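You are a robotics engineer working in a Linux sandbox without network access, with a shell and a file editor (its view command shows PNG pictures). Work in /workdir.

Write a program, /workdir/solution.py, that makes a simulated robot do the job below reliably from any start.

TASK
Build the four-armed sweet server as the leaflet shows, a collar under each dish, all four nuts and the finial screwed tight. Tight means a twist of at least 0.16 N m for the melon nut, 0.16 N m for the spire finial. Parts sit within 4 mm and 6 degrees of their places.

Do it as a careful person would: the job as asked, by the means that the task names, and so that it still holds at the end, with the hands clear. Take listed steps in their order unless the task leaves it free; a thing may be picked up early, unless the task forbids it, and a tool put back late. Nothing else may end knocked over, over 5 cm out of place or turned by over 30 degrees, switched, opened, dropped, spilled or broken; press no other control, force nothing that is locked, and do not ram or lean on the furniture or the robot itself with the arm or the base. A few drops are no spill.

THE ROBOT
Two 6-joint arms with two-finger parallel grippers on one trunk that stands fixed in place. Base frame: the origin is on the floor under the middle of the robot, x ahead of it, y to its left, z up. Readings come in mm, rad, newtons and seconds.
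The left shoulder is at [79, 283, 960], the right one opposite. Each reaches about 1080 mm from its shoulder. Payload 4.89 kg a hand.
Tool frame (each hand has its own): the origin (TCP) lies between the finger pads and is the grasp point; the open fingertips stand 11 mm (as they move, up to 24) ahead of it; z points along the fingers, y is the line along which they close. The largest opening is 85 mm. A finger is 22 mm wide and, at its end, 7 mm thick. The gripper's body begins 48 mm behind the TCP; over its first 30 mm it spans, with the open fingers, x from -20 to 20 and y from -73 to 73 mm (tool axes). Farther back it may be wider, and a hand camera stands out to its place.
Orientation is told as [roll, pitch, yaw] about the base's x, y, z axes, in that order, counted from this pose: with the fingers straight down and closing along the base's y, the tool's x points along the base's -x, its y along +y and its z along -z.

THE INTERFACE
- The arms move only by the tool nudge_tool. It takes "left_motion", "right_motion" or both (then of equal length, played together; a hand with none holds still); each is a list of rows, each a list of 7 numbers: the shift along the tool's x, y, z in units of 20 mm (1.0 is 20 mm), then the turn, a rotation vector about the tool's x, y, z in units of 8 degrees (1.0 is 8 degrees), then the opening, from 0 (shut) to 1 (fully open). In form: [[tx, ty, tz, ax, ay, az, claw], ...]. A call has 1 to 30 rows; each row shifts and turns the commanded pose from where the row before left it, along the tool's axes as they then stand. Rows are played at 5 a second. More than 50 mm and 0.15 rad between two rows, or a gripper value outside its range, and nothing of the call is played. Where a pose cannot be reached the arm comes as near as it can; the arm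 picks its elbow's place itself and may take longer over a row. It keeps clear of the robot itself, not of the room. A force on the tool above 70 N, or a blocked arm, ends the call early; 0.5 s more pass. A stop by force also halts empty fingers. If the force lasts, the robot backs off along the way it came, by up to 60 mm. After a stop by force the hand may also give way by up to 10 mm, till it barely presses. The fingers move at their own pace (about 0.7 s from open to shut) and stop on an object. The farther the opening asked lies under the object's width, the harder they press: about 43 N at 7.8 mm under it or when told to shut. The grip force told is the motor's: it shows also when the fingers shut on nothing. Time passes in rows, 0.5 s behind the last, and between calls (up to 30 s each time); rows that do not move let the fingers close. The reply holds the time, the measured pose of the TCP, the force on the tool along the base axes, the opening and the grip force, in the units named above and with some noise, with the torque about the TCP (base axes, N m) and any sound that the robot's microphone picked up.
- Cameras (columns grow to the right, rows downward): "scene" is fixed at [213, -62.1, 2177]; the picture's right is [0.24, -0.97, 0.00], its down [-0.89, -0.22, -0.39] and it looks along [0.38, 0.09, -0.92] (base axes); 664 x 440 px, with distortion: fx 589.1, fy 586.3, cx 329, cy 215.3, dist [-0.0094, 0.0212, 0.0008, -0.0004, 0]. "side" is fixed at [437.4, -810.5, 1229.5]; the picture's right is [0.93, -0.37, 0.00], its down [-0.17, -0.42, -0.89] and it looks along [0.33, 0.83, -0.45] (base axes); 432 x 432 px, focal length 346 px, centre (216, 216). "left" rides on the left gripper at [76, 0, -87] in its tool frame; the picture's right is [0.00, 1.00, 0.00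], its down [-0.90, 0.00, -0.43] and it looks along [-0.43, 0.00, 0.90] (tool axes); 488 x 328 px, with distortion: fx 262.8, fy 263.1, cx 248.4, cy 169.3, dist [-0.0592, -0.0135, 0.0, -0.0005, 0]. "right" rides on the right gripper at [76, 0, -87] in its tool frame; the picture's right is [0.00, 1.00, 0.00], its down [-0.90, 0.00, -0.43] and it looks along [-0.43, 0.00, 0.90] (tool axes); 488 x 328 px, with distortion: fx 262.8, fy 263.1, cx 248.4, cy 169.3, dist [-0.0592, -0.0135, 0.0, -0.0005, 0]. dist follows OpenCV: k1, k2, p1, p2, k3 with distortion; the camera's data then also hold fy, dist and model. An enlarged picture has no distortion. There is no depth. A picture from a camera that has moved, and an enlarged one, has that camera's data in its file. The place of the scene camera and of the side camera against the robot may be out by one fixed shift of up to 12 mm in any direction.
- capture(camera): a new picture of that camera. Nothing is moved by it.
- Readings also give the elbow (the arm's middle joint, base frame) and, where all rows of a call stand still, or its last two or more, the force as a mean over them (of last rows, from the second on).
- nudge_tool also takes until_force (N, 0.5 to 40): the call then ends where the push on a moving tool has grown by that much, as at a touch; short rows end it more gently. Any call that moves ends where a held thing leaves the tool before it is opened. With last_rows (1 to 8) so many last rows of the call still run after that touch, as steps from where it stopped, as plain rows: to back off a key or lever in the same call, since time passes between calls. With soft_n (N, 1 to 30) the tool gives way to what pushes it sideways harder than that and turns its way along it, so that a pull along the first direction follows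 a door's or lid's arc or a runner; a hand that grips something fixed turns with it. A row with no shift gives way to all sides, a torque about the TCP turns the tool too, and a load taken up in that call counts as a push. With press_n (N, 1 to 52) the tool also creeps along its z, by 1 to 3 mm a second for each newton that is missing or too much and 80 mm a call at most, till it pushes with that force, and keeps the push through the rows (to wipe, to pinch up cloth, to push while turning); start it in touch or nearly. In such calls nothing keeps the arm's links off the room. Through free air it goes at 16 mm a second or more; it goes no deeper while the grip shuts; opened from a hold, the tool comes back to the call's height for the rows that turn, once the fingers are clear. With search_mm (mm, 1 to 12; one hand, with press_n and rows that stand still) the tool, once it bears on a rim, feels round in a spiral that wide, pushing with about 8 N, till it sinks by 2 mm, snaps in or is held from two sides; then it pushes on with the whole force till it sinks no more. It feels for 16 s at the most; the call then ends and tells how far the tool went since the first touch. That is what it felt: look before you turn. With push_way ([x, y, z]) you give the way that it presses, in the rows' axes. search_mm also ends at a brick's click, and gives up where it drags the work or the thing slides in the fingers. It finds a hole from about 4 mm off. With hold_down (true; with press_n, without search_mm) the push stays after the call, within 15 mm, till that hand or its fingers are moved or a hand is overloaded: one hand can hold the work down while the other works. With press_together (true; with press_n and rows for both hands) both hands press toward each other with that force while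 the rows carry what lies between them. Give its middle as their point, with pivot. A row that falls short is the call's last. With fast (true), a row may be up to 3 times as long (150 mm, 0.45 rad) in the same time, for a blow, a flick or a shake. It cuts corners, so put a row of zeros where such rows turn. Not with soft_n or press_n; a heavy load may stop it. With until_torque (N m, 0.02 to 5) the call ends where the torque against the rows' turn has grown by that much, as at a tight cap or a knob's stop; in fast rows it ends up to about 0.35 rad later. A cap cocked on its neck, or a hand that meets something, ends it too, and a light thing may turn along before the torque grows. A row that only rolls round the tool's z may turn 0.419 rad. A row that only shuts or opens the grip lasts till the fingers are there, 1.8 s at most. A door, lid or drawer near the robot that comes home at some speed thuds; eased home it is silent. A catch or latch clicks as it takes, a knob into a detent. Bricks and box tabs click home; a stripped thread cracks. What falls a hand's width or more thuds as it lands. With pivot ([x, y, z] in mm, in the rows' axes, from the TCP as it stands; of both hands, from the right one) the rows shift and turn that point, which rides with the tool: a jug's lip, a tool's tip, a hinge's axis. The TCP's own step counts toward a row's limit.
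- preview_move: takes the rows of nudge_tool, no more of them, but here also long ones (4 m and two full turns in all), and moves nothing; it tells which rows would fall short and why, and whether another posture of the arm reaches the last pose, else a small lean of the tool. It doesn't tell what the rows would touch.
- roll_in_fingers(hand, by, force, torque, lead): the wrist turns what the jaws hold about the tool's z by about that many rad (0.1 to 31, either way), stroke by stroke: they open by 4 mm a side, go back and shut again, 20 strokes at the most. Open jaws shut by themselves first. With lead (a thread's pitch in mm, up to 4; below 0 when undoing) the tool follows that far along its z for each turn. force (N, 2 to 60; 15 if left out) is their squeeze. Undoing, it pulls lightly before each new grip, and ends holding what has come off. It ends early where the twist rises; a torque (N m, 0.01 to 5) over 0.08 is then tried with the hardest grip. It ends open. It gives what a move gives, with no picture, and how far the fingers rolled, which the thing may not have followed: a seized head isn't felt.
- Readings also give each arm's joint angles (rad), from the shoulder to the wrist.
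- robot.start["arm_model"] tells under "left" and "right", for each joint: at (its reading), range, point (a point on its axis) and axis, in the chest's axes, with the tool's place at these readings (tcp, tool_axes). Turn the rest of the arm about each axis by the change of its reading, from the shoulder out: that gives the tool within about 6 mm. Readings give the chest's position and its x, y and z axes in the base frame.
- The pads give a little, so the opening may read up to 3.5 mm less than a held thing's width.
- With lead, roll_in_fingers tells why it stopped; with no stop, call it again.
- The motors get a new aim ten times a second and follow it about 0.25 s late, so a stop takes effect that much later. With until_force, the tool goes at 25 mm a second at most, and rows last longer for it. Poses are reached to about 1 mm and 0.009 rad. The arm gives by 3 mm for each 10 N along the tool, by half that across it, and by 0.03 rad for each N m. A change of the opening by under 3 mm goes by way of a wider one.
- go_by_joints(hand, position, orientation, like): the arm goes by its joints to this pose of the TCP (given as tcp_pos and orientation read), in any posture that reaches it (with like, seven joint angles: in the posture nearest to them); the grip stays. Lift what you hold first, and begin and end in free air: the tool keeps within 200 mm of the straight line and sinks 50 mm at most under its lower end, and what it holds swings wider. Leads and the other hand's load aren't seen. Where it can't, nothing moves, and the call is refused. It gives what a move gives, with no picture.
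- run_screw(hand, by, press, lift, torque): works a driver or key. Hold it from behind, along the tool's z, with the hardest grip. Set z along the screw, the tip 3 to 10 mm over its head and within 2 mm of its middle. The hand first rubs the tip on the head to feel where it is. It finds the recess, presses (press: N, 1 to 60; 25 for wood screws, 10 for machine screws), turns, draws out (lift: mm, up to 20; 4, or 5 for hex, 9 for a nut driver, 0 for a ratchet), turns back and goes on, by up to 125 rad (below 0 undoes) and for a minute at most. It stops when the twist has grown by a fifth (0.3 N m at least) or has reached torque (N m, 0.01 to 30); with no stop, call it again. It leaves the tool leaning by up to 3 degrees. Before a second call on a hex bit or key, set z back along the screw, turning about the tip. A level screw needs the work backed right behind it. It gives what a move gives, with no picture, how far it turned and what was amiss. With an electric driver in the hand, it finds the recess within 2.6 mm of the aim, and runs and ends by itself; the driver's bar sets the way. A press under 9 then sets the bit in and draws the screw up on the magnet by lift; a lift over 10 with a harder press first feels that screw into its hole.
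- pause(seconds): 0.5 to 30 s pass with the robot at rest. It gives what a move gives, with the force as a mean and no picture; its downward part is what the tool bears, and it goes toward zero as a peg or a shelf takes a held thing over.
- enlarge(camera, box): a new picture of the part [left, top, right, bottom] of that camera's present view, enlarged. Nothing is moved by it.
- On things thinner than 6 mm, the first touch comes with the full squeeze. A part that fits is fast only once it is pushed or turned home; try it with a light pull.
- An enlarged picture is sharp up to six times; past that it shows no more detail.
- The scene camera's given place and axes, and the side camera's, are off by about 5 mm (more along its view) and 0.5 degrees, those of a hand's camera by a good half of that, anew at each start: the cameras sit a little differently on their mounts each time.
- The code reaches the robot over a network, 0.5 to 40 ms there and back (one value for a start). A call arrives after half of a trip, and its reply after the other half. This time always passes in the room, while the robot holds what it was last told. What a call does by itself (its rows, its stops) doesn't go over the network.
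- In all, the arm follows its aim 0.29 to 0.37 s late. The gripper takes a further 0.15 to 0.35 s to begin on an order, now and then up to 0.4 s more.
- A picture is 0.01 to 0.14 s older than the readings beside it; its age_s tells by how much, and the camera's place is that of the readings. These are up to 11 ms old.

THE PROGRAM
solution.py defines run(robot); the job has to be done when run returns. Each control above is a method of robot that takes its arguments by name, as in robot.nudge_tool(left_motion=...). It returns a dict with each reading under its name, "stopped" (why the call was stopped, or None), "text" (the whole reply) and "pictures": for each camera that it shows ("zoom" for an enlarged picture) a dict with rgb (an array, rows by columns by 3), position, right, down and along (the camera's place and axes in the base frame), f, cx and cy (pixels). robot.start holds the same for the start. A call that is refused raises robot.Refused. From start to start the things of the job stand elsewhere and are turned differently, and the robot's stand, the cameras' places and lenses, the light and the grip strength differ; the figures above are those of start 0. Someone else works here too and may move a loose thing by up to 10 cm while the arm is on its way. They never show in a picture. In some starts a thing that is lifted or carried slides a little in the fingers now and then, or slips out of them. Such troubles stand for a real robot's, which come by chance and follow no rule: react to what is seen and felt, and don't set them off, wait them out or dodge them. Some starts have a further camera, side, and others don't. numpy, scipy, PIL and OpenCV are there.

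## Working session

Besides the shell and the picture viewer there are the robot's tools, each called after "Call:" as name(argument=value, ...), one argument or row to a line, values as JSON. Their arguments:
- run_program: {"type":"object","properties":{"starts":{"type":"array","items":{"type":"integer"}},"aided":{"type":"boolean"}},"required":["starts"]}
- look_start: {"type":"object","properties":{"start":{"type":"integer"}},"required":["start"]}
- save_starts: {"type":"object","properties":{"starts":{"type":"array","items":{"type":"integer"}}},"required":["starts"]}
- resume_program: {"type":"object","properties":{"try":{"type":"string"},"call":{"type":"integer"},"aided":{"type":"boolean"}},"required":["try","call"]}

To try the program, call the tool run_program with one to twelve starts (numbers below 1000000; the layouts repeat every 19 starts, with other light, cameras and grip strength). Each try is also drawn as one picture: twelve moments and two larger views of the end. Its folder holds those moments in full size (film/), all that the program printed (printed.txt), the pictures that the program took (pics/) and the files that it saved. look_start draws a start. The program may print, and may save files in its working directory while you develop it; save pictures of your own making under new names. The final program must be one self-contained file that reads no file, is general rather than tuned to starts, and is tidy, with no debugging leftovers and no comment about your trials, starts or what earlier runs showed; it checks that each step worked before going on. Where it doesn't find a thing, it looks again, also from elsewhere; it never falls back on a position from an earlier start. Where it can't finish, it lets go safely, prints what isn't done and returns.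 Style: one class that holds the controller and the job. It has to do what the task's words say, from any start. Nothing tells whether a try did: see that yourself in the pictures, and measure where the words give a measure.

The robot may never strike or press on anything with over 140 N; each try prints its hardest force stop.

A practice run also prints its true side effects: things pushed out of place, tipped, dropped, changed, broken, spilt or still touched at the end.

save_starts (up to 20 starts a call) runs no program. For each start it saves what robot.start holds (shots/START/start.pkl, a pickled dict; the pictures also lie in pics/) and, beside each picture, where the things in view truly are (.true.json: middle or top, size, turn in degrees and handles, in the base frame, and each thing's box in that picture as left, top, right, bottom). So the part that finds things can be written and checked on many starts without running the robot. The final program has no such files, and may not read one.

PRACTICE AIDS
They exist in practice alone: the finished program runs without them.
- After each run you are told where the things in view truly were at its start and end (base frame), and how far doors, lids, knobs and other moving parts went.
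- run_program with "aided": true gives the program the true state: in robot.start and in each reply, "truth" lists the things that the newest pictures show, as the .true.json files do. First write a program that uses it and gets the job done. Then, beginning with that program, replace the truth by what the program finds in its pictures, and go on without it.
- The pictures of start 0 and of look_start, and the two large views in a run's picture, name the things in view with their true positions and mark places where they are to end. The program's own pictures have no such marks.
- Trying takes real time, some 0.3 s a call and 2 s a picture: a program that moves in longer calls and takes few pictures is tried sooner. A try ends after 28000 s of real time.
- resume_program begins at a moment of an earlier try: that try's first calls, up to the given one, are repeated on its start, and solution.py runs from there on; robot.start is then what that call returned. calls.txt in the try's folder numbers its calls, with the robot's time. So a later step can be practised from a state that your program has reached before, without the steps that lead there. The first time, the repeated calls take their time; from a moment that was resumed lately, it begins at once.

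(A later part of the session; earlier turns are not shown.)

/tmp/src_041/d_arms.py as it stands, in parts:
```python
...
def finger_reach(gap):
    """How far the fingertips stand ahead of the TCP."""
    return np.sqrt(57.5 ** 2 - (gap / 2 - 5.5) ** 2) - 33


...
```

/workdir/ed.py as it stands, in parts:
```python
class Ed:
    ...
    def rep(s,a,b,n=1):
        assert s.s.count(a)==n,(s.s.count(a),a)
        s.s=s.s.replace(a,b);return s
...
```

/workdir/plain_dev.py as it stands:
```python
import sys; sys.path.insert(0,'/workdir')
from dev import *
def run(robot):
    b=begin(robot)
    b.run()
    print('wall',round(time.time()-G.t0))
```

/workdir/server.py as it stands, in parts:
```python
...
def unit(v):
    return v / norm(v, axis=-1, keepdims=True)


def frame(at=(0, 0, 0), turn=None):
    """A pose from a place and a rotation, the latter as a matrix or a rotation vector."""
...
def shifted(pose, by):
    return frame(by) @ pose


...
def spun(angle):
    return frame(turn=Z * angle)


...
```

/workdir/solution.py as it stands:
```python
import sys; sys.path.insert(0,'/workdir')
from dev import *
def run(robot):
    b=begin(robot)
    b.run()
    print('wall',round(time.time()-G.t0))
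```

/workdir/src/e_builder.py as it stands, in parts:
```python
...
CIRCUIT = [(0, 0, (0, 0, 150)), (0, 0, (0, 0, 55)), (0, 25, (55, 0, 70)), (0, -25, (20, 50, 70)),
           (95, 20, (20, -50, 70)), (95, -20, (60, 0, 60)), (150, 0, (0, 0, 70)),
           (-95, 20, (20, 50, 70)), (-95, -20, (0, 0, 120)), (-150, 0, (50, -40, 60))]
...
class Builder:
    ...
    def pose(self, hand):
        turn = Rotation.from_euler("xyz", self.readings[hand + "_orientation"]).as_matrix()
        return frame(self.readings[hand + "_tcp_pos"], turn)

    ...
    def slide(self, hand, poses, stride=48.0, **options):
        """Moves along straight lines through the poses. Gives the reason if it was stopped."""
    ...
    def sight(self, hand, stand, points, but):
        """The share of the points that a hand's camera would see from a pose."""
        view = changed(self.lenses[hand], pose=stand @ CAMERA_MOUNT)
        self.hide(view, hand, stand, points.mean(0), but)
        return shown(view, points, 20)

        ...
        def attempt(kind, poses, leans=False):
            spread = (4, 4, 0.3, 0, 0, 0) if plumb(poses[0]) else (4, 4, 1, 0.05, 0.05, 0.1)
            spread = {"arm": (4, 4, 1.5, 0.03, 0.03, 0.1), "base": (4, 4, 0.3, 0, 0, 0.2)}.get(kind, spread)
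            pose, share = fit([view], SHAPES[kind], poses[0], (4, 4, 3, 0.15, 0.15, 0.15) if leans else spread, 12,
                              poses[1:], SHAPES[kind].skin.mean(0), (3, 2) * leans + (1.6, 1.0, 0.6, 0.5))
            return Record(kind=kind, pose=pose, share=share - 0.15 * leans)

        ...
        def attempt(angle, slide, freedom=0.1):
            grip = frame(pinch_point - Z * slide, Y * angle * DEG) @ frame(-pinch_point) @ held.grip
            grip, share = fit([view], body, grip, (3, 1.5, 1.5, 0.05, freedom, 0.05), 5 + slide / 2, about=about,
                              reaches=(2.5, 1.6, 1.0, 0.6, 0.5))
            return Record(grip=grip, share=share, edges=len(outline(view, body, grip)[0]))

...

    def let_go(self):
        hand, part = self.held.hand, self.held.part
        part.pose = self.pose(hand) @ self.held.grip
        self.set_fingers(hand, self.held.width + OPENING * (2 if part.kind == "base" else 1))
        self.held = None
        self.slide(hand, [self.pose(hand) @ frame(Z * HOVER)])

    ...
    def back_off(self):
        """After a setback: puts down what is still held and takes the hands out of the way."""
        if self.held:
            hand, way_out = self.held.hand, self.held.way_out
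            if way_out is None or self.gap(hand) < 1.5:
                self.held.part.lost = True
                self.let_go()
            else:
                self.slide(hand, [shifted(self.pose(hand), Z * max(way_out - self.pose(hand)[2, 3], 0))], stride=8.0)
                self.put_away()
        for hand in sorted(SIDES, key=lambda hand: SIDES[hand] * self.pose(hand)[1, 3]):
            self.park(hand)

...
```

```bash
cd /workdir && cat src/d_arms.py; cat /tmp/dry.txt | tail -30
```

```text
# ---------------------------------------------------------------- the arms and hands
# A hand's frame is its tool frame turned so that z points back to the wrist and the camera sits at -x.

SIDES = {"left": 1, "right": -1}
TOOL_AXES = np.array([-1, 1, -1])
SHOULDER = np.array([60.0, -420.0, 960.0])
UPPER_ARM, FOREARM, WRIST_STEP, WRIST_SIDE, HAND_LENGTH = 425.0, 392.0, 100.0, 134.0, 242.0
FULL_GAP = 85.0
AMPLE = 13.0        # room enough to pass at speed
SIDESTEPS = [np.zeros(3)] + [25 * level(a * 45 * DEG) for a in range(8)]  # to get out from under things
CAMERA_MOUNT = frame((-76.3, 0, 86.55), -Y * 25.47 * DEG) @ frame(turn=np.c_[Y, X, -Z])


def posture(hand, poses):
    """For poses of a hand: the reach that is left (below 0: none), the last joint's angle, and
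    the centres of balls that make up the wrist and forearm. The left arm mirrors the right one."""
    mirror = np.array([1, -SIDES[hand], 1])
    at, across, along = poses[..., :3, 3] * mirror, -poses[..., :3, 0] * mirror, -poses[..., :3, 2] * mirror
    wrist = at - HAND_LENGTH * along - SHOULDER
    bearing = np.arctan2(wrist[..., 1], wrist[..., 0]) - np.arcsin(
        np.minimum(WRIST_SIDE / norm(wrist[..., :2], axis=-1), 1))
    outward = np.stack([np.cos(bearing), np.sin(bearing), 0 * bearing], -1)
    sideways = np.cross(Z, outward)
    step = unit(np.cross(along, sideways))
    knuckle = wrist - WRIST_STEP * step
    end = knuckle - WRIST_SIDE * sideways
    span = norm(end, axis=-1)
    roll = np.arctan2(-(across * np.cross(along, step)).sum(-1), -(across * step).sum(-1))
    slack = np.minimum.reduce([UPPER_ARM + FOREARM - span, span - 220, (2.98 - abs(roll)) * 600,
                               (-along[..., 2] - 0.3) * 600])
    rise = np.sqrt(np.maximum(UPPER_ARM ** 2 - (span / 2 + 15) ** 2, 0))[..., None]
    elbow = end / 2 + rise * np.cross(unit(end), sideways)
    balls = [wrist, (wrist + knuckle) / 2, knuckle + 10 * sideways]
    balls += [knuckle + (end - knuckle) * t for t in (0.35, 0.7, 1.05)] + [end + (elbow - end) * t for t in (0.15, 0.3)]
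    return Record(slack=slack, roll=roll, balls=(np.stack(balls, -2) + SHOULDER) * mirror)


def finger_reach(gap):
    """How far the fingertips stand ahead of the TCP."""
    return np.sqrt(57.5 ** 2 - (gap / 2 - 5.5) ** 2) - 33


def hand_boxes(gap):
    """Opposite corners of boxes round a hand: four at the fingers, four at their links, then the body."""
    y, z = gap / 2, -finger_reach(gap)
    halves = [((-11, y, z), (11, y + 7.5, z + 38)), ((-11, y + 6, z + 6), (11, y + 14, z + 40)),
              ((-19, y + 1, z + 37), (19, y + 28, z + 52)), ((-20, min(y + 1, 20), z + 48), (20, max(62, y + 33), 95))]
    boxes = [np.multiply(half, (1, side, 1)) for half in halves for side in (1, -1)]
    boxes += [((-20, -30, 48), (20, 30, 80)), ((-38, -38, 78), (38, 38, 250)), ((-100, -18, 82), (54, 18, 118))]
    return np.sort(np.array(boxes, float), axis=1)


def room(hand, pose, boxes, points, table):
    """How far each box of the hand, and last the wrist, stays from the points and the table."""
    balls = posture(hand, pose).balls
    middles, halves = boxes.mean(1), np.ptp(boxes, axis=1) / 2
    places, extents = carried(pose, middles), halves @ abs(pose[:3, :3].T)
    local = carried(inv(pose), around(points, np.r_[places - extents, places + extents], 25)).T
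    squares = sum(np.maximum(abs(local[k] - middles[:, k, None]) - halves[:, k, None], 0) ** 2 for k in range(3))
    gaps = np.minimum(np.sqrt(squares.min(1, initial=25 ** 2)), (places - extents)[:, 2] - table)
    wrist = min(cdist(around(points, balls, 75), balls).min(initial=75), balls[:, 2].min() - table) - 50
    return np.r_[gaps, wrist]


def awkwardness(hand, poses, gap, points, table):
    """A cost for taking the hand through these poses: infinite where it lacks reach or room."""
    slack = posture(hand, np.array(poses)).slack.min()
    if slack < 8:
        return np.inf
    boxes, cost = hand_boxes(gap), max(50 - slack, 0) / 25
    for pose in poses:
        gaps = room(hand, pose, boxes, points, table)
        if gaps[:4].min() < 0.6 or gaps[4:].min() < 3:
            return np.inf
        cost += (np.exp(-gaps[:4] / 3).sum() + 4 * np.exp(-gaps[4:] / 6).sum()) / 2
    return cost


def sweep(hand, start, goal):
    """Poses along a straight line, with the last joint turning evenly within its range."""
    tip = swing(start[:3, 2], goal[:3, 2])
    first, last = posture(hand, np.array([start, goal])).roll
    way = (goal - start)[:3, 3]
    steps = int(max(norm(way) / 35, (norm(tip) + abs(last - first)) / 0.13)) + 1
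    poses = []
    for share in np.arange(1, steps + 1) / steps:
        pose = shifted(turned(start, share * tip), share * way)
        missing = first + share * (last - first) - posture(hand, pose).roll
        poses.append(pose @ spun(SIDES[hand] * missing))
    return poses


def raised(hand, pose, height):
    """The pose lifted to a height, and drawn toward the shoulder as far as the reach demands."""
    pose = shifted(pose, Z * max(height - pose[2, 3], 0))
    inward = unit((SHOULDER * (1, -SIDES[hand], 1) - pose[:3, 3]) * (1, 1, 0))
    options = np.array([shifted(pose, inward * d) for d in range(0, 200, 10)])
    return options[np.argmax(posture(hand, options).slack > 7)]


def load_room(kind, pose, points, table):
    """How far a carried part stays from the points and the table."""
    body, own = SHAPES[kind], carried(pose, SHAPES[kind].skin)
    distances = body.tree.query(carried(inv(pose), around(points, own, 25)), distance_upper_bound=25)[0]
    return min(distances.min(initial=25), own[:, 2].min() - table)


def route(hand, start, goal, gaps, table, sidestep):
    """The lowest way between two poses that has ample room, or else the roomiest; None if there is no way.
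    It comes as poses, each with the room on the stretch before it. gaps tells the room that is left at a
    pose. Scant room doesn't count near an end where it is so already. The way begins with the sidestep."""
    ends = [(end[:3, 3], gaps(end) - 1.5) for end in (start, goal)]

    def leeway(pose):
        left, scant = gaps(pose), np.min([own + 0.15 * norm(pose[:3, 3] - place) for place, own in ends], 0)
        return left[left < scant].min(initial=AMPLE) if posture(hand, pose).slack > 1 else 0

    best, needed, aside = None, 2.5, shifted(start, sidestep)
    for height in table + np.array([0, 50, 75, 100, 130, 170, 210, 250, 300, 360]):
        corners = [start, aside, raised(hand, aside, height), raised(hand, goal, height), goal]
        legs = [(a, b) for a, b in zip(corners, corners[1:]) if not np.allclose(a, b)]
        path = [pose for leg in legs for pose in sweep(hand, *leg)] or [goal]
        rooms = (min(leeway(between(a, b, k / 3)) for k in (1, 2, 3)) for a, b in zip([start] + path, path))
        rooms = list(takewhile(lambda left: left >= needed, rooms))
        if len(rooms) == len(path):
            best, needed = list(zip(path, rooms)), min(min(rooms) + 2, AMPLE)
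            if min(rooms) >= AMPLE:
                break
    return best


# ---------------------------------------------------------------- grips

def pinch(at, width, drop, axis=None):
    """A place to pinch a part: how wide it is there, and how far the fingertips may reach below."""
    return Record(at=np.array(at, float), width=width, drop=drop, axis=axis)


# A turned part's pinches are for when it stands, when it lies and when it is upside down.
PINCHES = {
    "arm": [pinch((34, 0, 29.5), 9.3, 14, Y), pinch((ARM_SPAN, 0, 26.2), 22.9, 8, X),
            pinch((46.5, 0, 16.6), 9.3, 8, unit(np.array([20.1, 0, 17])))],
    "column": [pinch((0, 0, 72), 23.0, 12), pinch((0, 0, 27), 28.0, 12)],
    "collar": [pinch((0, 0, 9.3), 28.2, 7.6), pinch((0, 0, 6), 27.5, 8), pinch((0, 0, 4), 25.8, 10)],
    "nut": [pinch((0, 0, 15), 24.5, 9), pinch((0, 0, 15), 24.5, 11)],
    "finial": [pinch((0, 0, 17), 25.4, 10), pinch((0, 0, 17), 25.4, 11.5)],
}
WALL_SLOPE = 27 * DEG
LEANS = np.array([0, 7, -7, 14, -14, 22, -22, 30, -30, 38, -38, 46, -46, 53, -53]) * DEG
ROUND = [spun(a) for a in np.arange(24) * 15 * DEG]
# The base is too heavy to lift. It is slid, held low by its hub with the hand leaning clear of the rod.
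HUB_WIDTH = 67.8
HUB_HOLDS = [turn @ frame(Z * 53, Y * 53 * DEG) @ frame(Z * 5) for turn in ROUND]
# The edge of the shut fingertips on an arm's shoulder, right over its peg.
PRESSES = [frame((5.5, 0, 28.5), Z * way * DEG) @ frame(turn=Y * lean * DEG) @ frame((-11, 0, finger_reach(0))) @ spun(flip)
           for way, lean, flip in product((0, 25, -25, 50, -50), (8, 14, 22, 30), (0, np.pi))]


def grips(kind, pose, table):
    """Ways to hold a part. The hand poses of one grip differ by a turn about a round part's axis.
    Only a kind's first pinch, on a part that stands true, is firm enough to put it on its post."""
    floor = max(table, lowest(kind, pose))
    if kind in WALLS:
        at_wall = frame((0, WALLS[kind], 8), -X * WALL_SLOPE) @ frame((0, 0, finger_reach(4)))
        for flip in (0, np.pi):
            yield Record(poses=[pose @ turn @ at_wall @ spun(flip) for turn in ROUND], width=4, cost=0,
                         firm=plumb(pose))
        return
    stance = 0 if upright(pose) else 1 if pose[2, 2] > -0.8 else len(PINCHES[kind]) - 1
    for lean, (rank, place) in product(LEANS, enumerate(PINCHES[kind])):
        at = carried(pose, place.at)
        if kind != "arm" and rank != stance:
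            continue
        if place.axis is None and plumb(pose):
            groups = [[turn[:3, 1] for turn in ROUND]]
        else:
            axis = unit(np.cross(Z, pose[:3, 2])) if place.axis is None else pose[:3, :3] @ place.axis
            groups = [[axis], [-axis]] if abs(axis[2]) < 0.3 else []
        offset = 6 * np.clip(lean / (30 * DEG), -1, 1) * (place.drop <= 10)
        depth = (min(place.drop, at[2] - floor - 1.5) - (11 - abs(offset)) * abs(np.sin(lean))) / np.cos(lean)
        hold = frame(turn=Y * lean) @ frame((-offset, 0, finger_reach(place.width) - depth))
        for axes in groups:
            across = [unit(np.cross(y, Z)) for y in axes]
            yield Record(poses=[frame(at, np.c_[x, y, np.cross(x, y)]) @ hold for x, y in zip(across, axes)],
                         width=place.width, cost=3 * abs(lean) + 4 * rank, firm=rank == 0 and plumb(pose))
```

```bash
cd /workdir && cat > build.py <<'EOF'
import glob,sys,re
text=''.join(open(f).read() for f in sorted(glob.glob('/workdir/src/*.py')))
open('/workdir/server.py','w').write(text)
open('/workdir/final.py','w').write(''.join(l for l in text.splitlines(True) if not l.lstrip().startswith("print('")))
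EOF
awk 'length>120 {print FILENAME": "FNR": "$0}' src/*.py | grep -v "print('"; cat /tmp/dry.txt; cat src/b_vision.py
```

```text
src/d_arms.py: 157: PRESSES = [frame((5.5, 0, 28.5), Z * way * DEG) @ frame(turn=Y * lean * DEG) @ frame((-11, 0, finger_reach(0))) @ spun(flip)
src/e_builder.py: 216:                 thing.pose, thing.table, thing.sure, thing.lost = shifted(seen, error(seen[:3, 3])), self.table, False, False
src/e_builder.py: 288:             poses = [top @ spun(yaw * DEG) @ frame(turn=Y * lean * DEG) @ frame(offset) for yaw, lean, offset in CIRCUIT]
src/e_builder.py: 345:             seen = [attempt(part.kind, [part.pose @ spun(a * 10 * DEG) for a in range(9 if part.kind == "base" else 1)])]
src/e_builder.py: 414:                 cost += 20 * (1 - self.sight(hand, stand, points, but)) + norm(ray) / 100 + 60 * max(unit(ray)[2] - 0.93, 0)
src/e_builder.py: 809:                 self.slide(hand, [shifted(self.pose(hand), Z * (self.held.way_out - self.pose(hand)[2, 3]))], stride=5.0)


# ---------------------------------------------------------------- pictures

def view_of(picture):
    """A picture with its camera's pose. hidden marks the pixels that are to be ignored."""
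    axes = Rotation.from_matrix(np.c_[picture["right"], picture["down"], picture["along"]]).as_matrix()
    rgb = picture["rgb"]
    return Record(pose=frame(picture["position"], axes), f=picture["f"], rgb=rgb, tones=tones(rgb),
                  centre=np.array([picture["cx"], picture["cy"]]), hidden=np.zeros(rgb.shape[:2], np.uint8))


def changed(record, **fields):
    return Record(**{**vars(record), **fields})


def project(view, points):
    q = carried(inv(view.pose), points)
    return view.centre + view.f * q[..., :2] / np.maximum(q[..., 2:], 1.0)


def on_plane(view, pixels, z):
    """Where the rays through these pixels meet the level z."""
    flat = (np.asarray(pixels, float) - view.centre) / view.f
    rays = np.concatenate([flat, np.ones_like(flat[..., :1])], -1) @ view.pose[:3, :3].T
    return view.pose[:3, 3] + rays * (z - view.pose[2, 3]) / np.minimum(rays[..., 2:], -1e-3)


def scale_at(view, point):
    """Pixels to the mm."""
    return view.f / max(carried(inv(view.pose), point)[2], 1.0)


def in_picture(view, pixels, margin=2):
    size = np.array(view.rgb.shape[1::-1])
    return ((pixels >= margin) & (pixels <= size - 1 - margin)).all(-1)


def tones(rgb, blur=0.9):
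    """Brightness and two hues on a log scale, so that exposure and colour cast drop out."""
    r, g, b = cv2.split(np.log(cv2.GaussianBlur(rgb.astype(np.float32), (0, 0), blur) + 14))
    return cv2.merge([(r + g + b) / 3, 1.5 * (r - g), 1.5 * (g - b)])


def sample(image, pixels):
    pixels = np.asarray(pixels, np.float32)
    return cv2.remap(image, pixels[..., 0], pixels[..., 1], cv2.INTER_LINEAR,
                     borderMode=cv2.BORDER_REPLICATE)


def paint(mask, pixels):
    hull = cv2.convexHull(np.round(np.clip(pixels, -3e4, 3e4) * 16).astype(np.int32))
    cv2.fillConvexPoly(mask, hull, 1, shift=4)


def shadow(view, pieces, pose):
    """The pixels that a body covers."""
    mask = np.zeros(view.rgb.shape[:2], np.uint8)
    for piece in pieces:
        paint(mask, project(view, carried(pose, piece)))
    return mask


def covered(mask, pixels):
    column, row = np.clip(np.round(pixels), 0, np.array(mask.shape[::-1]) - 1).astype(int).T
    return mask[row, column] > 0


def shown(view, points, margin=2):
    """The share of the points that are in the picture and not hidden."""
    pixels = project(view, points)
    return (in_picture(view, pixels, margin) & ~covered(view.hidden, pixels)).mean()


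def along_loop(loop, pixels, spacing):
    """Evenly spaced points of a closed line, with its direction at each."""
    run = np.r_[0, np.cumsum(norm(np.roll(pixels, -1, 0) - pixels, axis=1) + 1e-9)]
    marks = np.linspace(0, run[-1], int(np.clip(run[-1] / spacing, 8, 400)), endpoint=False)
    side = np.searchsorted(run, marks, "right") - 1
    step = (np.roll(loop, -1, 0) - loop)[side]
    return loop[side] + step * ((marks - run[side]) / np.diff(run)[side])[:, None], unit(step + 1e-9)


def traced(view, pose, points, ways):
    """The pixels of edge points and the edge's normals in the picture."""
    pixels = project(view, carried(pose, points))
    along = unit(project(view, carried(pose, points + 0.01 * ways)) - pixels + 1e-12)
    return pixels, np.c_[along[:, 1], -along[:, 0]]


def outline(view, body, pose, spacing=5):
    """The body's edges that show in a view, as points and directions in its own frame."""
    mask, edges = shadow(view, body.pieces, pose), []
    for piece in body.pieces:
        pixels = project(view, carried(pose, piece))
        hull = cv2.convexHull(pixels.astype(np.float32), returnPoints=False)[:, 0]
        points, ways = along_loop(piece[hull], pixels[hull], spacing)
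        pixels, normals = traced(view, pose, points, ways)
        free = ~covered(mask, pixels + 1.8 * normals)
        edges.append(np.c_[points, ways][free])
    eye = carried(inv(pose), view.pose[:3, 3])
    for crease in body.creases:
        if eye[2] > crease[0, 2] + 5:
            points, ways = along_loop(crease, project(view, carried(pose, crease)), spacing)
            above = [p for p in body.pieces if not body.hollow
                     and p[:, 2].min() > crease[0, 2] - 0.1 and p[:, 2].max() > crease[0, 2] + 0.1]
            hidden = covered(shadow(view, above, pose), project(view, carried(pose, points)))
            edges.append(np.c_[points, ways][~hidden])
    edges += [np.hstack(along_loop(crease, project(view, carried(pose, crease)), spacing))
              for crease in body.sole if eye[2] < -5]
    edges = np.vstack(edges)
    pixels = project(view, carried(pose, edges[:, :3]))
    edges = edges[in_picture(view, pixels, 4) & ~covered(view.hidden, pixels)]
    return edges[:, :3], edges[:, 3:]


def nearest_edges(view, pixels, normals, reach):
    """For each pixel, the offset of the best edge along its normal, and that edge's strength."""
    offsets = np.arange(-reach - 1, reach + 1.01, 0.5)
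    profile = sample(view.tones, pixels[:, None] + normals[:, None] * offsets[:, None])
    slope, offsets = norm(profile[:, 2:] - profile[:, :-2], axis=2), offsets[1:-1]
    inner = slope[:, 1:-1]
    peaks = (inner >= slope[:, :-2]) & (inner >= slope[:, 2:])
    merit = peaks * np.sqrt(inner) * np.exp(-0.7 * (offsets[1:-1] / reach) ** 2)
    rows, best = np.arange(len(pixels)), merit.argmax(1) + 1
    low, top, high = (slope[rows, best + k] for k in (-1, 0, 1))
    fine = np.clip(0.25 * (low - high) / np.minimum(low - 2 * top + high, -1e-6), -0.25, 0.25)
    return offsets[best] + fine, np.clip(top / 0.06 - 0.25, 0, 1) * (merit.max(1) > 0)


def edge_maps(view, cell, count=12):
    """For each direction, how clear an edge across it lies in each cell of the picture."""
    dx, dy = (cv2.Sobel(view.tones, cv2.CV_32F, *d, scale=0.125) for d in ((1, 0), (0, 1)))
    xx, xy, yy = (dx * dx).sum(2), (dx * dy).sum(2), (dy * dy).sum(2)
    clear = np.clip(np.sqrt(xx + yy) / 0.07 - 0.2, 0, 1)
    double = np.arctan2(2 * xy, xx - yy)
    maps = []
    for a in np.arange(count) * 2 * np.pi / count:
        one = clear * np.maximum(np.cos(double - a), 0) ** 4
        one = cv2.GaussianBlur(cv2.dilate(one.astype(np.float32), np.ones((cell, cell))), (0, 0), 0.5 * cell)
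        maps.append(one[::cell, ::cell])
    return np.array(maps)


def best_shift(view, maps, cell, body, pose, reach):
    """Slides the body's edges over the picture: the best score and the pose that goes with it."""
    points, ways = outline(view, body, pose, spacing=max(5, 2 * cell))
    if len(points) < 12:
        return 0.0, pose
    pixels, normals = traced(view, pose, points, ways)
    kinds = np.round(np.arctan2(normals[:, 1], normals[:, 0]) / np.pi * len(maps)).astype(int) % len(maps)
    middle = carried(pose, points.mean(0))
    n = int(np.ceil(reach * scale_at(view, middle) / cell))
    padded = np.pad(maps, ((0, 0), (n, n + 1), (n, n + 1)))
    total = sum(padded[k, v:v + 2 * n + 1, u:u + 2 * n + 1]
                for k, (u, v) in zip(kinds, np.round(pixels / cell).astype(int))) / len(points)
    row, column = np.unravel_index(total.argmax(), total.shape)
    moved = on_plane(view, project(view, middle) + cell * np.array([column - n, row - n]), middle[2])
    return total.max(), shifted(pose, moved - middle)


def fit(views, body, pose, spread, search=0.0, variants=(), about=(0, 0, 0), reaches=(1.6, 1.0, 0.6, 0.5)):
    """Fits a body's edges to the views. Gives its pose and the share of the edges that were found.

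    spread holds how far the pose may be out along and round the base axes, turning about the body's
    point `about`. With search, the pose and its variants are first slid that far over the first view.
    """
    prior, spread = pose, np.maximum(spread, 1e-6)
    if search:
        cell = max(1, round(0.5 * scale_at(views[0], pose[:3, 3])))
        maps = edge_maps(views[0], cell)
        _, pose, prior = max(((*best_shift(views[0], maps, cell, body, p, search), p) for p in (pose, *variants)),
                             key=lambda tried: tried[0])
    pivot = frame(about)
    for reach in reaches:
        centre = carried(pose, np.array(about, float))
        rows, misses, weights, hits = [], [], [], []
        for view in views:
            points, ways = outline(view, body, pose)
            if len(points) < 12:
                continue
            pixels, normals = traced(view, pose, points, ways)
            scale = scale_at(view, centre)
            offsets, strength = nearest_edges(view, pixels, normals, max(reach * scale, 2.0))
            world = carried(pose, points)
            pull = np.stack([((project(view, world + 0.01 * axis) - pixels) * normals).sum(1)
                             for axis in (X, Y, Z)], 1) * 100 / scale
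            rows.append(np.c_[pull, np.cross(world - centre, pull)])
            misses.append(offsets / scale)
            weights.append(strength)
            hits.append(strength * (np.abs(offsets) < max(0.35 * scale, 1.2)))
        if not rows:
            return pose, 0.0
        rows, misses, weights = np.vstack(rows), np.concatenate(misses), np.concatenate(weights)
        drift = np.r_[(pose @ pivot - prior @ pivot)[:3, 3], turn_of(pose[:3, :3] @ prior[:3, :3].T)]
        step = np.zeros(6)
        for _ in range(8):
            trust = weights / (1 + ((misses - rows @ step) / (0.35 * reach)) ** 2) / 0.5 ** 2
            step = np.linalg.solve((rows.T * trust) @ rows + np.diag(spread ** -2),
                                   (rows.T * trust) @ misses - drift / spread ** 2)
        pose = frame(centre + step[:3], step[3:]) @ frame(-centre) @ pose
    return pose, float(np.concatenate(hits).mean())
```

```bash
cd /workdir && sleep 200; cat /tmp/dry.txt; pgrep -fa t_dry | head; cat t_dry.py | head -60
```

```text
1 ok cpu37 calls 476 rows2141 shifts 7 
0 ok cpu37 calls 485 rows2208 shifts 8 
3 ok cpu27 calls 412 rows1787 shifts 2 
2 ok cpu35 calls 453 rows2088 shifts 4 
4 ok cpu29 calls 418 rows1759 shifts 3 
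5 ok cpu29 calls 422 rows1871 shifts 3 
6 ok cpu42 calls 498 rows2258 shifts 8 
7 ok cpu35 calls 459 rows2057 shifts 6 
9 ok cpu25 calls 404 rows1829 shifts 1 
8 ok cpu34 calls 453 rows2058 shifts 5 
10 ok cpu29 calls 440 rows1955 shifts 5 
11 ok cpu30 calls 426 rows1865 shifts 3 
12 ok cpu30 calls 435 rows1884 shifts 3 
9335 xargs -P2 -n1 python t_dry.py
"""offline kinematic dry run of the whole program on the saved surveys"""
from dbg import *
import server,sys,time,traceback
class Fake:
    class Refused(Exception): pass
    def __init__(s,n):
        s.start=pickle.load(open(f'/workdir/shots/{n}/start.pkl','rb'));s.n=0;s.rows=0
        s.p={h:frame(s.start[h+'_tcp_pos'],Rotation.from_euler('xyz',s.start[h+'_orientation']).as_matrix()) for h in SIDES};s.g={h:85. for h in SIDES}
    def out(s):
        s.n+=1;r={'stopped':None}
        for h in SIDES:
            r[h+'_tcp_pos']=s.p[h][:3,3].copy();r[h+'_orientation']=Rotation.from_matrix(s.p[h][:3,:3]).as_euler('xyz');r[h+'_ft_force']=[0,0,0]
            r[h+'_finger_gap']=max(s.g[h],s.b.held.width if s.b.holds(h) else 0)
        return r
    def nudge_tool(s,left_motion=(),right_motion=(),**k):
        for h,rows in(('left',left_motion),('right',right_motion)):
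            for r in rows:
                s.p[h]=s.p[h]@frame(np.array(r[:3])*20*TOOL_AXES,np.array(r[3:6])*8*DEG*TOOL_AXES);s.g[h]=r[6]*85
                s.rows+=max(1,norm(r[:3])*4 if 'until_force' in k else 1)
                if posture(h,s.p[h]).slack<-3: s.b.log.append('REACH:'+sys._getframe(3).f_code.co_name)
        return s.out()
    def go_by_joints(s,hand,position,orientation,like):
        s.p[hand]=frame(position,Rotation.from_euler('xyz',orientation).as_matrix());return s.out()
server.fit=lambda views,body,pose,*a,**k:(pose,0.9)
class Dry(Builder):
    def __init__(s,n):
        r=Fake(n%19);r.b=s;Builder.__init__(s,r);s.n=n;s.log=[];s.rng=np.random.default_rng(n);s.first=True
    def survey(s):
        if not s.first:
            s.cleared=None
            for p in s.loose: p.sure=bool(p.sure)
            return
        s.first=False
        e,lf,F=pickle.load(open(f'/workdir/shots/{s.n%19}/found.pkl','rb'));s.front=e[0]
        foot=along_loop(lf,lf[:,:2],8)[0];s.leaflet=np.vstack([foot+(0.4*z,0,z) for z in range(0,330,10)])
        off=np.r_[s.rng.normal(0,3,2),0]
        for f in F: f.sure=False;f.lost=False;f.sighting=None;f.pose=shifted(f.pose,off)
        s.loose=[f for f in F if f.kind!='rack'];s.racks=[f for f in F if f.kind=='rack']
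        for f in s.loose:
            if f.kind=='base': f.pose=f.pose@spun(s.rng.uniform(0,1.57))
    def snap(s,hand,points,*a,**k):
        v=changed(s.lenses[hand],pose=s.pose(hand)@CAMERA_MOUNT,hand=s.pose(hand));return v
    def calibrate(s,hand):
        t,L=s.table,[(p,p.pose) for p in s.loose];Builder.calibrate(s,hand);s.table=t;s.camera_errors[hand]=np.eye(4)
        for p,q in L: p.pose=q
    def locate(s,hand,part): part.sure=True
    def check_grip(s): pass
    def check_seat(s,p): pass
    def measure_grip(s):
        g=s.held.grip;s.held.grip=turned(shifted(g,s.rng.normal(0,.6,3)),s.rng.normal(0,.012,3)) if s.held.part.kind not in THREADED else g
    def take(s,p):
        s.log.append('%s%s%s%d'%('>'*(p.goal.post is None),p.part.kind[:5].replace(' ',''),p.hand[0].upper(),round(tilt_of(p.part.pose@p.hold)/DEG)))
        return Builder.take(s,p)
    def set_down(s,target,height):
        s.go(s.held.hand,s.aligned(target));p=s.held.part;s.let_go();p.pose=target
        if p.kind=="collar" and not plumb(target): p.pose=shifted(rests("collar")[int(tilt_of(target)>1.2)],np.r_[middle_of(p)[:2],s.table])
    def insert(s,p): s.go(p.hand,s.line_up(p)[0]);s.let_go()
    screw_on=insert
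    def press_in(s,p):
        n=s.robot.n;Builder.press_in(s,p)
```

```bash
cd /workdir && sleep 100; cat /tmp/dry.txt | tail -6; python - <<'EOF'
from ed import Ed
with Ed('src/d_arms.py') as e:
    e.rep('''PRESSES = [frame((5.5, 0, 28.5), Z * way * DEG) @ frame(turn=Y * lean * DEG) @ frame((-11, 0, finger_reach(0))) @ spun(flip)
''','''PRESSES = [frame((5.5, 0, 28.5), Z * way * DEG) @ frame(turn=Y * lean * DEG) @ frame((-11, 0, finger_reach(0)), Z * flip)
'''.replace('frame((5.5, 0, 28.5), Z * way * DEG) @ frame(turn=Y * lean * DEG) @ ','frame((5.5, 0, 28.5), Z * way * DEG) @ frame(turn=Y * lean * DEG)\n           @ '))
with Ed('src/e_builder.py') as e:
    e.rep('''                thing.pose, thing.table, thing.sure, thing.lost = shifted(seen, error(seen[:3, 3])), self.table, False, False
''','''                thing.pose, thing.table = shifted(seen, error(seen[:3, 3])), self.table
                thing.sure = thing.lost = False
''')
    e.rep('''            poses = [top @ spun(yaw * DEG) @ frame(turn=Y * lean * DEG) @ frame(offset) for yaw, lean, offset in CIRCUIT]
''','''            poses = [top @ spun(yaw * DEG) @ frame(turn=Y * lean * DEG) @ frame(at) for yaw, lean, at in CIRCUIT]
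''')
    e.rep('''            seen = [attempt(part.kind, [part.pose @ spun(a * 10 * DEG) for a in range(9 if part.kind == "base" else 1)])]
''','''            yaws = range(0, 90, 10) if part.kind == "base" else [0]
            seen = [attempt(part.kind, [part.pose @ spun(yaw * DEG) for yaw in yaws])]
''')
    e.rep('''                cost += 20 * (1 - self.sight(hand, stand, points, but)) + norm(ray) / 100 + 60 * max(unit(ray)[2] - 0.93, 0)
''','''                cost += 20 * (1 - self.sight(hand, stand, points, but))
                cost += norm(ray) / 100 + 60 * max(unit(ray)[2] - 0.93, 0)
''')
    e.rep('''                self.slide(hand, [shifted(self.pose(hand), Z * (self.held.way_out - self.pose(hand)[2, 3]))], stride=5.0)
''','''                self.draw_out(hand)
''')
    e.rep('''                self.slide(hand, [shifted(self.pose(hand), Z * max(way_out - self.pose(hand)[2, 3], 0))], stride=8.0)
''','''                self.draw_out(hand)
''')
    e.rep('''            hand, way_out = self.held.hand, self.held.way_out
            if way_out is None or''','''            hand = self.held.hand
            if self.held.way_out is None or''')
    e.rep('''    def let_go(self):
''','''    def draw_out(self, hand):
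        """Lifts the held part till it can be carried off."""
        self.slide(hand, [shifted(self.pose(hand), Z * max(self.held.way_out - self.pose(hand)[2, 3], 0))], stride=6.0)

    def let_go(self):
''')
EOF
sed -n 155,160p src/d_arms.py; pgrep -fa t_dry; awk 'length>120 {print FILENAME": "FNR": "$0}' src/*.py | grep -v "print('"
```

```text
13 ok cpu28 calls 423 rows1869 shifts 3 
14 ok cpu31 calls 448 rows2002 shifts 5 
15 ok cpu37 calls 480 rows2209 shifts 8 
16 ok cpu42 calls 454 rows2132 shifts 5 
17 ok cpu31 calls 443 rows2054 shifts 3 
18 ok cpu30 calls 434 rows1864 shifts 4 
HUB_HOLDS = [turn @ frame(Z * 53, Y * 53 * DEG) @ frame(Z * 5) for turn in ROUND]
# The edge of the shut fingertips on an arm's shoulder, right over its peg.
PRESSES = [frame((5.5, 0, 28.5), Z * way * DEG) @ frame(turn=Y * lean * DEG)
           @ frame((-11, 0, finger_reach(0)), Z * flip)
           for way, lean, flip in product((0, 25, -25, 50, -50), (8, 14, 22, 30), (0, np.pi))]
```

```bash
cd /workdir && python build.py && python -c "import final" && cp plain_dev.py solution.py
```

```text
(no output)
```

Call:
run_program(
  starts=[59,68,50,51],
)

```text
start 59: the program ran to its end; ended at 1556 s after 1032 calls; force stops 0; side effects: none; picture: runs/042_start59/film.png
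truly, at the start (base frame, mm): sweet server base middle [918.0, -42.0, 825.0], turned -6.0 degrees; scroll arm middle [978.0, -404.0, 764.0], turned -106.0 degrees; leaf collar middle [732.0, 141.0, 745.0], turned 1.0 degrees; small sweet dish middle [784.0, 376.0, 750.0], turned -93.0 degrees; scroll arm middle [906.0, -498.0, 764.0], turned 81.0 degrees; leaf collar middle [920.0, 334.0, 745.0], turned 91.0 degrees; small sweet dish middle [666.0, 413.0, 750.0], turned -176.0 degrees; scroll arm middle [845.0, -462.0, 764.0], turned -97.0 degrees; leaf collar middle [854.0, 463.0, 745.0], turned -131.0 degrees; small sweet dish middle [620.0, 127.0, 750.0], turned -101.0 degrees; scroll arm middle [610.0, -385.0, 764.0], turned -89.0 degrees; leaf collar middle [807.0, 292.0, 745.0], turned 92.0 degrees; small sweet dish middle [905.0, 211.0, 750.0], turned 64.0 degrees; flanged column middle [761.0, -128.0, 777.0], turned -64.0 degrees; leaf collar middle [918.0, 85.0, 745.0], turned -58.0 degrees; large sweet dish middle [723.0, -385.0, 750.0], turned -22.0 degrees
truly, at the end (base frame, mm): sweet server base middle [661.0, 57.0, 825.0], turned -11.0 degrees; scroll arm middle [731.0, 43.0, 808.0], turned -11.0 degrees; leaf collar middle [640.0, -57.0, 817.0], turned -29.0 degrees; small sweet dish middle [775.0, 34.0, 832.0], turned -123.0 degrees; scroll arm middle [675.0, 127.0, 808.0], turned 79.0 degrees; leaf collar middle [775.0, 35.0, 817.0], turned 60.0 degrees; small sweet dish middle [640.0, -58.0, 832.0], turned 139.0 degrees; scroll arm middle [648.0, -13.0, 808.0], turned -101.0 degrees; leaf collar middle [661.0, 57.0, 895.0], turned -162.0 degrees; small sweet dish middle [547.0, 79.0, 832.0], turned -115.0 degrees; scroll arm middle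 [591.0, 70.0, 808.0], turned 169.0 degrees; leaf collar middle [548.0, 78.0, 817.0], turned 77.0 degrees; small sweet dish middle [683.0, 172.0, 832.0], turned 63.0 degrees; flanged column middle [662.0, 57.0, 852.0], turned -39.0 degrees; leaf collar middle [682.0, 171.0, 817.0], turned -57.0 degrees; large sweet dish middle [661.0, 56.0, 910.0], turned 23.0 degrees
#62 Setback: the right camera lost sight of a nut
#1032 The sweet server is built.
wall 2827

start 68: the program ran to its end; ended at 1509 s after 1021 calls; force stops 0; side effects: none; picture: runs/042_start68/film.png
truly, at the start (base frame, mm): sweet server base middle [844.0, -118.0, 825.0], turned -104.0 degrees; scroll arm middle [878.0, -242.0, 764.0], turned 6.0 degrees; leaf collar middle [712.0, 34.0, 745.0], turned -40.0 degrees; small sweet dish middle [815.0, 240.0, 750.0], turned -87.0 degrees; scroll arm middle [892.0, -291.0, 764.0], turned 6.0 degrees; leaf collar middle [817.0, 95.0, 745.0], turned 49.0 degrees; small sweet dish middle [1004.0, 265.0, 750.0], turned 29.0 degrees; scroll arm middle [956.0, -423.0, 764.0], turned -137.0 degrees; leaf collar middle [629.0, 65.0, 745.0], turned 25.0 degrees; small sweet dish middle [675.0, -77.0, 750.0], turned -143.0 degrees; scroll arm middle [838.0, -594.0, 764.0], turned 28.0 degrees; leaf collar middle [706.0, 201.0, 745.0], turned -151.0 degrees; small sweet dish middle [980.0, 99.0, 750.0], turned 73.0 degrees; flanged column middle [662.0, -312.0, 777.0], turned 0.0 degrees; leaf collar middle [606.0, -222.0, 745.0], turned 17.0 degrees; large sweet dish middle [668.0, -554.0, 750.0], turned 98.0 degrees
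truly, at the end (base frame, mm): sweet server base middle [678.0, -81.0, 825.0], turned -89.0 degrees; scroll arm middle [749.0, -79.0, 808.0], turned 1.0 degrees; leaf collar middle [562.0, -83.0, 817.0], turned -70.0 degrees; small sweet dish middle [794.0, -78.0, 832.0], turned -118.0 degrees; scroll arm middle [676.0, -10.0, 808.0], turned 91.0 degrees; leaf collar middle [793.0, -78.0, 817.0], turned 36.0 degrees; small sweet dish middle [682.0, -197.0, 832.0], turned 17.0 degrees; scroll arm middle [607.0, -83.0, 808.0], turned -179.0 degrees; leaf collar middle [675.0, 35.0, 817.0], turned 42.0 degrees; small sweet dish middle [561.0, -83.0, 832.0], turned -128.0 degrees; scroll arm middle [680.0, -152.0, 808.0], turned -89.0 degrees; leaf collar middle [677.0, -81.0, 895.0], turned 174.0 degrees; small sweet dish middle [675.0, 36.0, 832.0], turned 28.0 degrees; flanged column middle [678.0, -81.0, 852.0], turned 14.0 degrees; leaf collar middle [680.0, -197.0, 817.0], turned -22.0 degrees; large sweet dish middle [678.0, -81.0, 910.0], turned 143.0 degrees
#31 Setback: the left camera lost sight of a collar
#925 Setback: the finial sits askew in the fingers
#1021 The sweet server is built.
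wall 2814

start 50: the program ran to its end; ended at 1110 s after 791 calls; force stops 1, the hardest at 70 N; side effects: ss nut1 is still touched; ss dish3 is still touched; picture: runs/042_start50/film.png
truly, at the start (base frame, mm): sweet server base middle [801.0, 5.0, 825.0], turned -84.0 degrees; scroll arm middle [925.0, -242.0, 764.0], turned 7.0 degrees; leaf collar middle [621.0, 3.0, 745.0], turned 119.0 degrees; small sweet dish middle [935.0, 223.0, 750.0], turned -44.0 degrees; scroll arm middle [908.0, -477.0, 764.0], turned -18.0 degrees; leaf collar middle [740.0, 480.0, 745.0], turned 102.0 degrees; small sweet dish middle [756.0, 380.0, 750.0], turned 176.0 degrees; scroll arm middle [678.0, -218.0, 764.0], turned 2.0 degrees; leaf collar middle [645.0, 200.0, 745.0], turned 0.0 degrees; small sweet dish middle [780.0, 170.0, 750.0], turned 12.0 degrees; scroll arm middle [874.0, -398.0, 766.0], turned 0.0 degrees; leaf collar middle [637.0, 331.0, 745.0], turned 135.0 degrees; small sweet dish middle [1100.0, 370.0, 750.0], turned -167.0 degrees; flanged column middle [673.0, 95.0, 777.0], turned 6.0 degrees; leaf collar middle [946.0, 11.0, 745.0], turned 62.0 degrees; large sweet dish middle [729.0, -469.0, 750.0], turned 1.0 degrees
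truly, at the end (base frame, mm): sweet server base middle [661.0, 44.0, 825.0], turned -93.0 degrees; scroll arm middle [732.0, 41.0, 808.0], turned -3.0 degrees; leaf collar middle [545.0, 49.0, 817.0], turned 113.0 degrees; small sweet dish middle [545.0, 50.0, 832.0], turned -73.0 degrees; scroll arm middle [589.0, 47.0, 808.0], turned 177.0 degrees; leaf collar middle [740.0, 480.0, 745.0], turned 102.0 degrees; small sweet dish middle [777.0, 38.0, 832.0], turned 146.0 degrees; scroll arm middle [663.0, 115.0, 808.0], turned 87.0 degrees; leaf collar middle [674.0, -210.0, 783.0], turned 52.0 degrees; small sweet dish middle [665.0, 161.0, 832.0], turned 11.0 degrees; scroll arm middle [665.0, -166.0, 772.0], turned -80.0 degrees; leaf collar middle [777.0, 39.0, 817.0], turned 105.0 degrees; small sweet dish middle [674.0, -210.0, 798.0], turned -109.0 degrees; flanged column middle [660.0, 44.0, 852.0], turned -9.0 degrees; leaf collar middle [665.0, 159.0, 817.0], turned 77.0 degrees; large sweet dish middle [729.0, -469.0, 750.0], turned 1.0 degrees
#73 Setback: the right camera lost sight of a nut
#720 Setback: the nut doesn't get tight
#749 Setback: the right arm was stopped: it touches something
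#752 Setback: the right arm was stopped: it touches something
#755 Setback: the right arm was stopped: it touches something
#758 Setback: the right arm was stopped: it touches something
#761 Setback: the right arm was stopped: it touches something
#764 Setback: the right arm was stopped: it touches something
#767 Setback: the right arm was stopped: it touches something
#770 Setback: the right arm was stopped: it touches something
#773 Setback: the right arm was stopped: it touches something
#776 Setback: the right arm was stopped: it touches something
#779 Setback: the right arm was stopped: it touches something
#782 Setback: the right arm was stopped: it touches something
#785 Setback: the right arm was stopped: it touches something
#788 Setback: the right arm was stopped: stopped in row 3 (right hand): the force on the tool passed its limit at 70 N (the readings are from after the stop); the commanded po
#791 The hands aren't clear: the right arm was stopped: it touches something
#791 Not done, still to be mounted: 4 x nut, 1 x collar, 1 x large dish, 1 x finial
wall 2024

start 51: the program ran to its end; ended at 1419 s after 960 calls; force stops 0; side effects: none; picture: runs/042_start51/film.png
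truly, at the start (base frame, mm): sweet server base middle [800.0, -100.0, 825.0], turned -90.0 degrees; scroll arm middle [910.0, 18.0, 764.0], turned 17.0 degrees; leaf collar middle [768.0, 125.0, 745.0], turned -68.0 degrees; small sweet dish middle [659.0, 216.0, 750.0], turned 179.0 degrees; scroll arm middle [698.0, -284.0, 764.0], turned 90.0 degrees; leaf collar middle [728.0, 11.0, 745.0], turned 59.0 degrees; small sweet dish middle [782.0, 278.0, 750.0], turned -160.0 degrees; scroll arm middle [1009.0, -441.0, 764.0], turned -105.0 degrees; leaf collar middle [798.0, 406.0, 745.0], turned -16.0 degrees; small sweet dish middle [953.0, 128.0, 750.0], turned 46.0 degrees; scroll arm middle [837.0, -607.0, 764.0], turned -133.0 degrees; leaf collar middle [630.0, 347.0, 745.0], turned -49.0 degrees; small sweet dish middle [955.0, 313.0, 750.0], turned -60.0 degrees; flanged column middle [812.0, -226.0, 777.0], turned -111.0 degrees; leaf collar middle [656.0, -116.0, 745.0], turned -155.0 degrees; large sweet dish middle [688.0, -595.0, 750.0], turned -33.0 degrees
truly, at the end (base frame, mm): sweet server base middle [709.0, -26.0, 825.0], turned -89.0 degrees; scroll arm middle [708.0, 45.0, 808.0], turned 91.0 degrees; leaf collar middle [594.0, -29.0, 817.0], turned -98.0 degrees; small sweet dish middle [594.0, -28.0, 832.0], turned 149.0 degrees; scroll arm middle [638.0, -27.0, 808.0], turned -179.0 degrees; leaf collar middle [710.0, -142.0, 817.0], turned 39.0 degrees; small sweet dish middle [826.0, -25.0, 832.0], turned 167.0 degrees; scroll arm middle [780.0, -25.0, 808.0], turned 1.0 degrees; leaf collar middle [709.0, -26.0, 895.0], turned -60.0 degrees; small sweet dish middle [708.0, 91.0, 832.0], turned 31.0 degrees; scroll arm middle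 [710.0, -97.0, 808.0], turned -89.0 degrees; leaf collar middle [825.0, -24.0, 817.0], turned -79.0 degrees; small sweet dish middle [710.0, -143.0, 832.0], turned -90.0 degrees; flanged column middle [709.0, -26.0, 852.0], turned -97.0 degrees; leaf collar middle [708.0, 90.0, 817.0], turned -139.0 degrees; large sweet dish middle [709.0, -25.0, 910.0], turned 12.0 degrees
#960 The sweet server is built.
wall 2555
```

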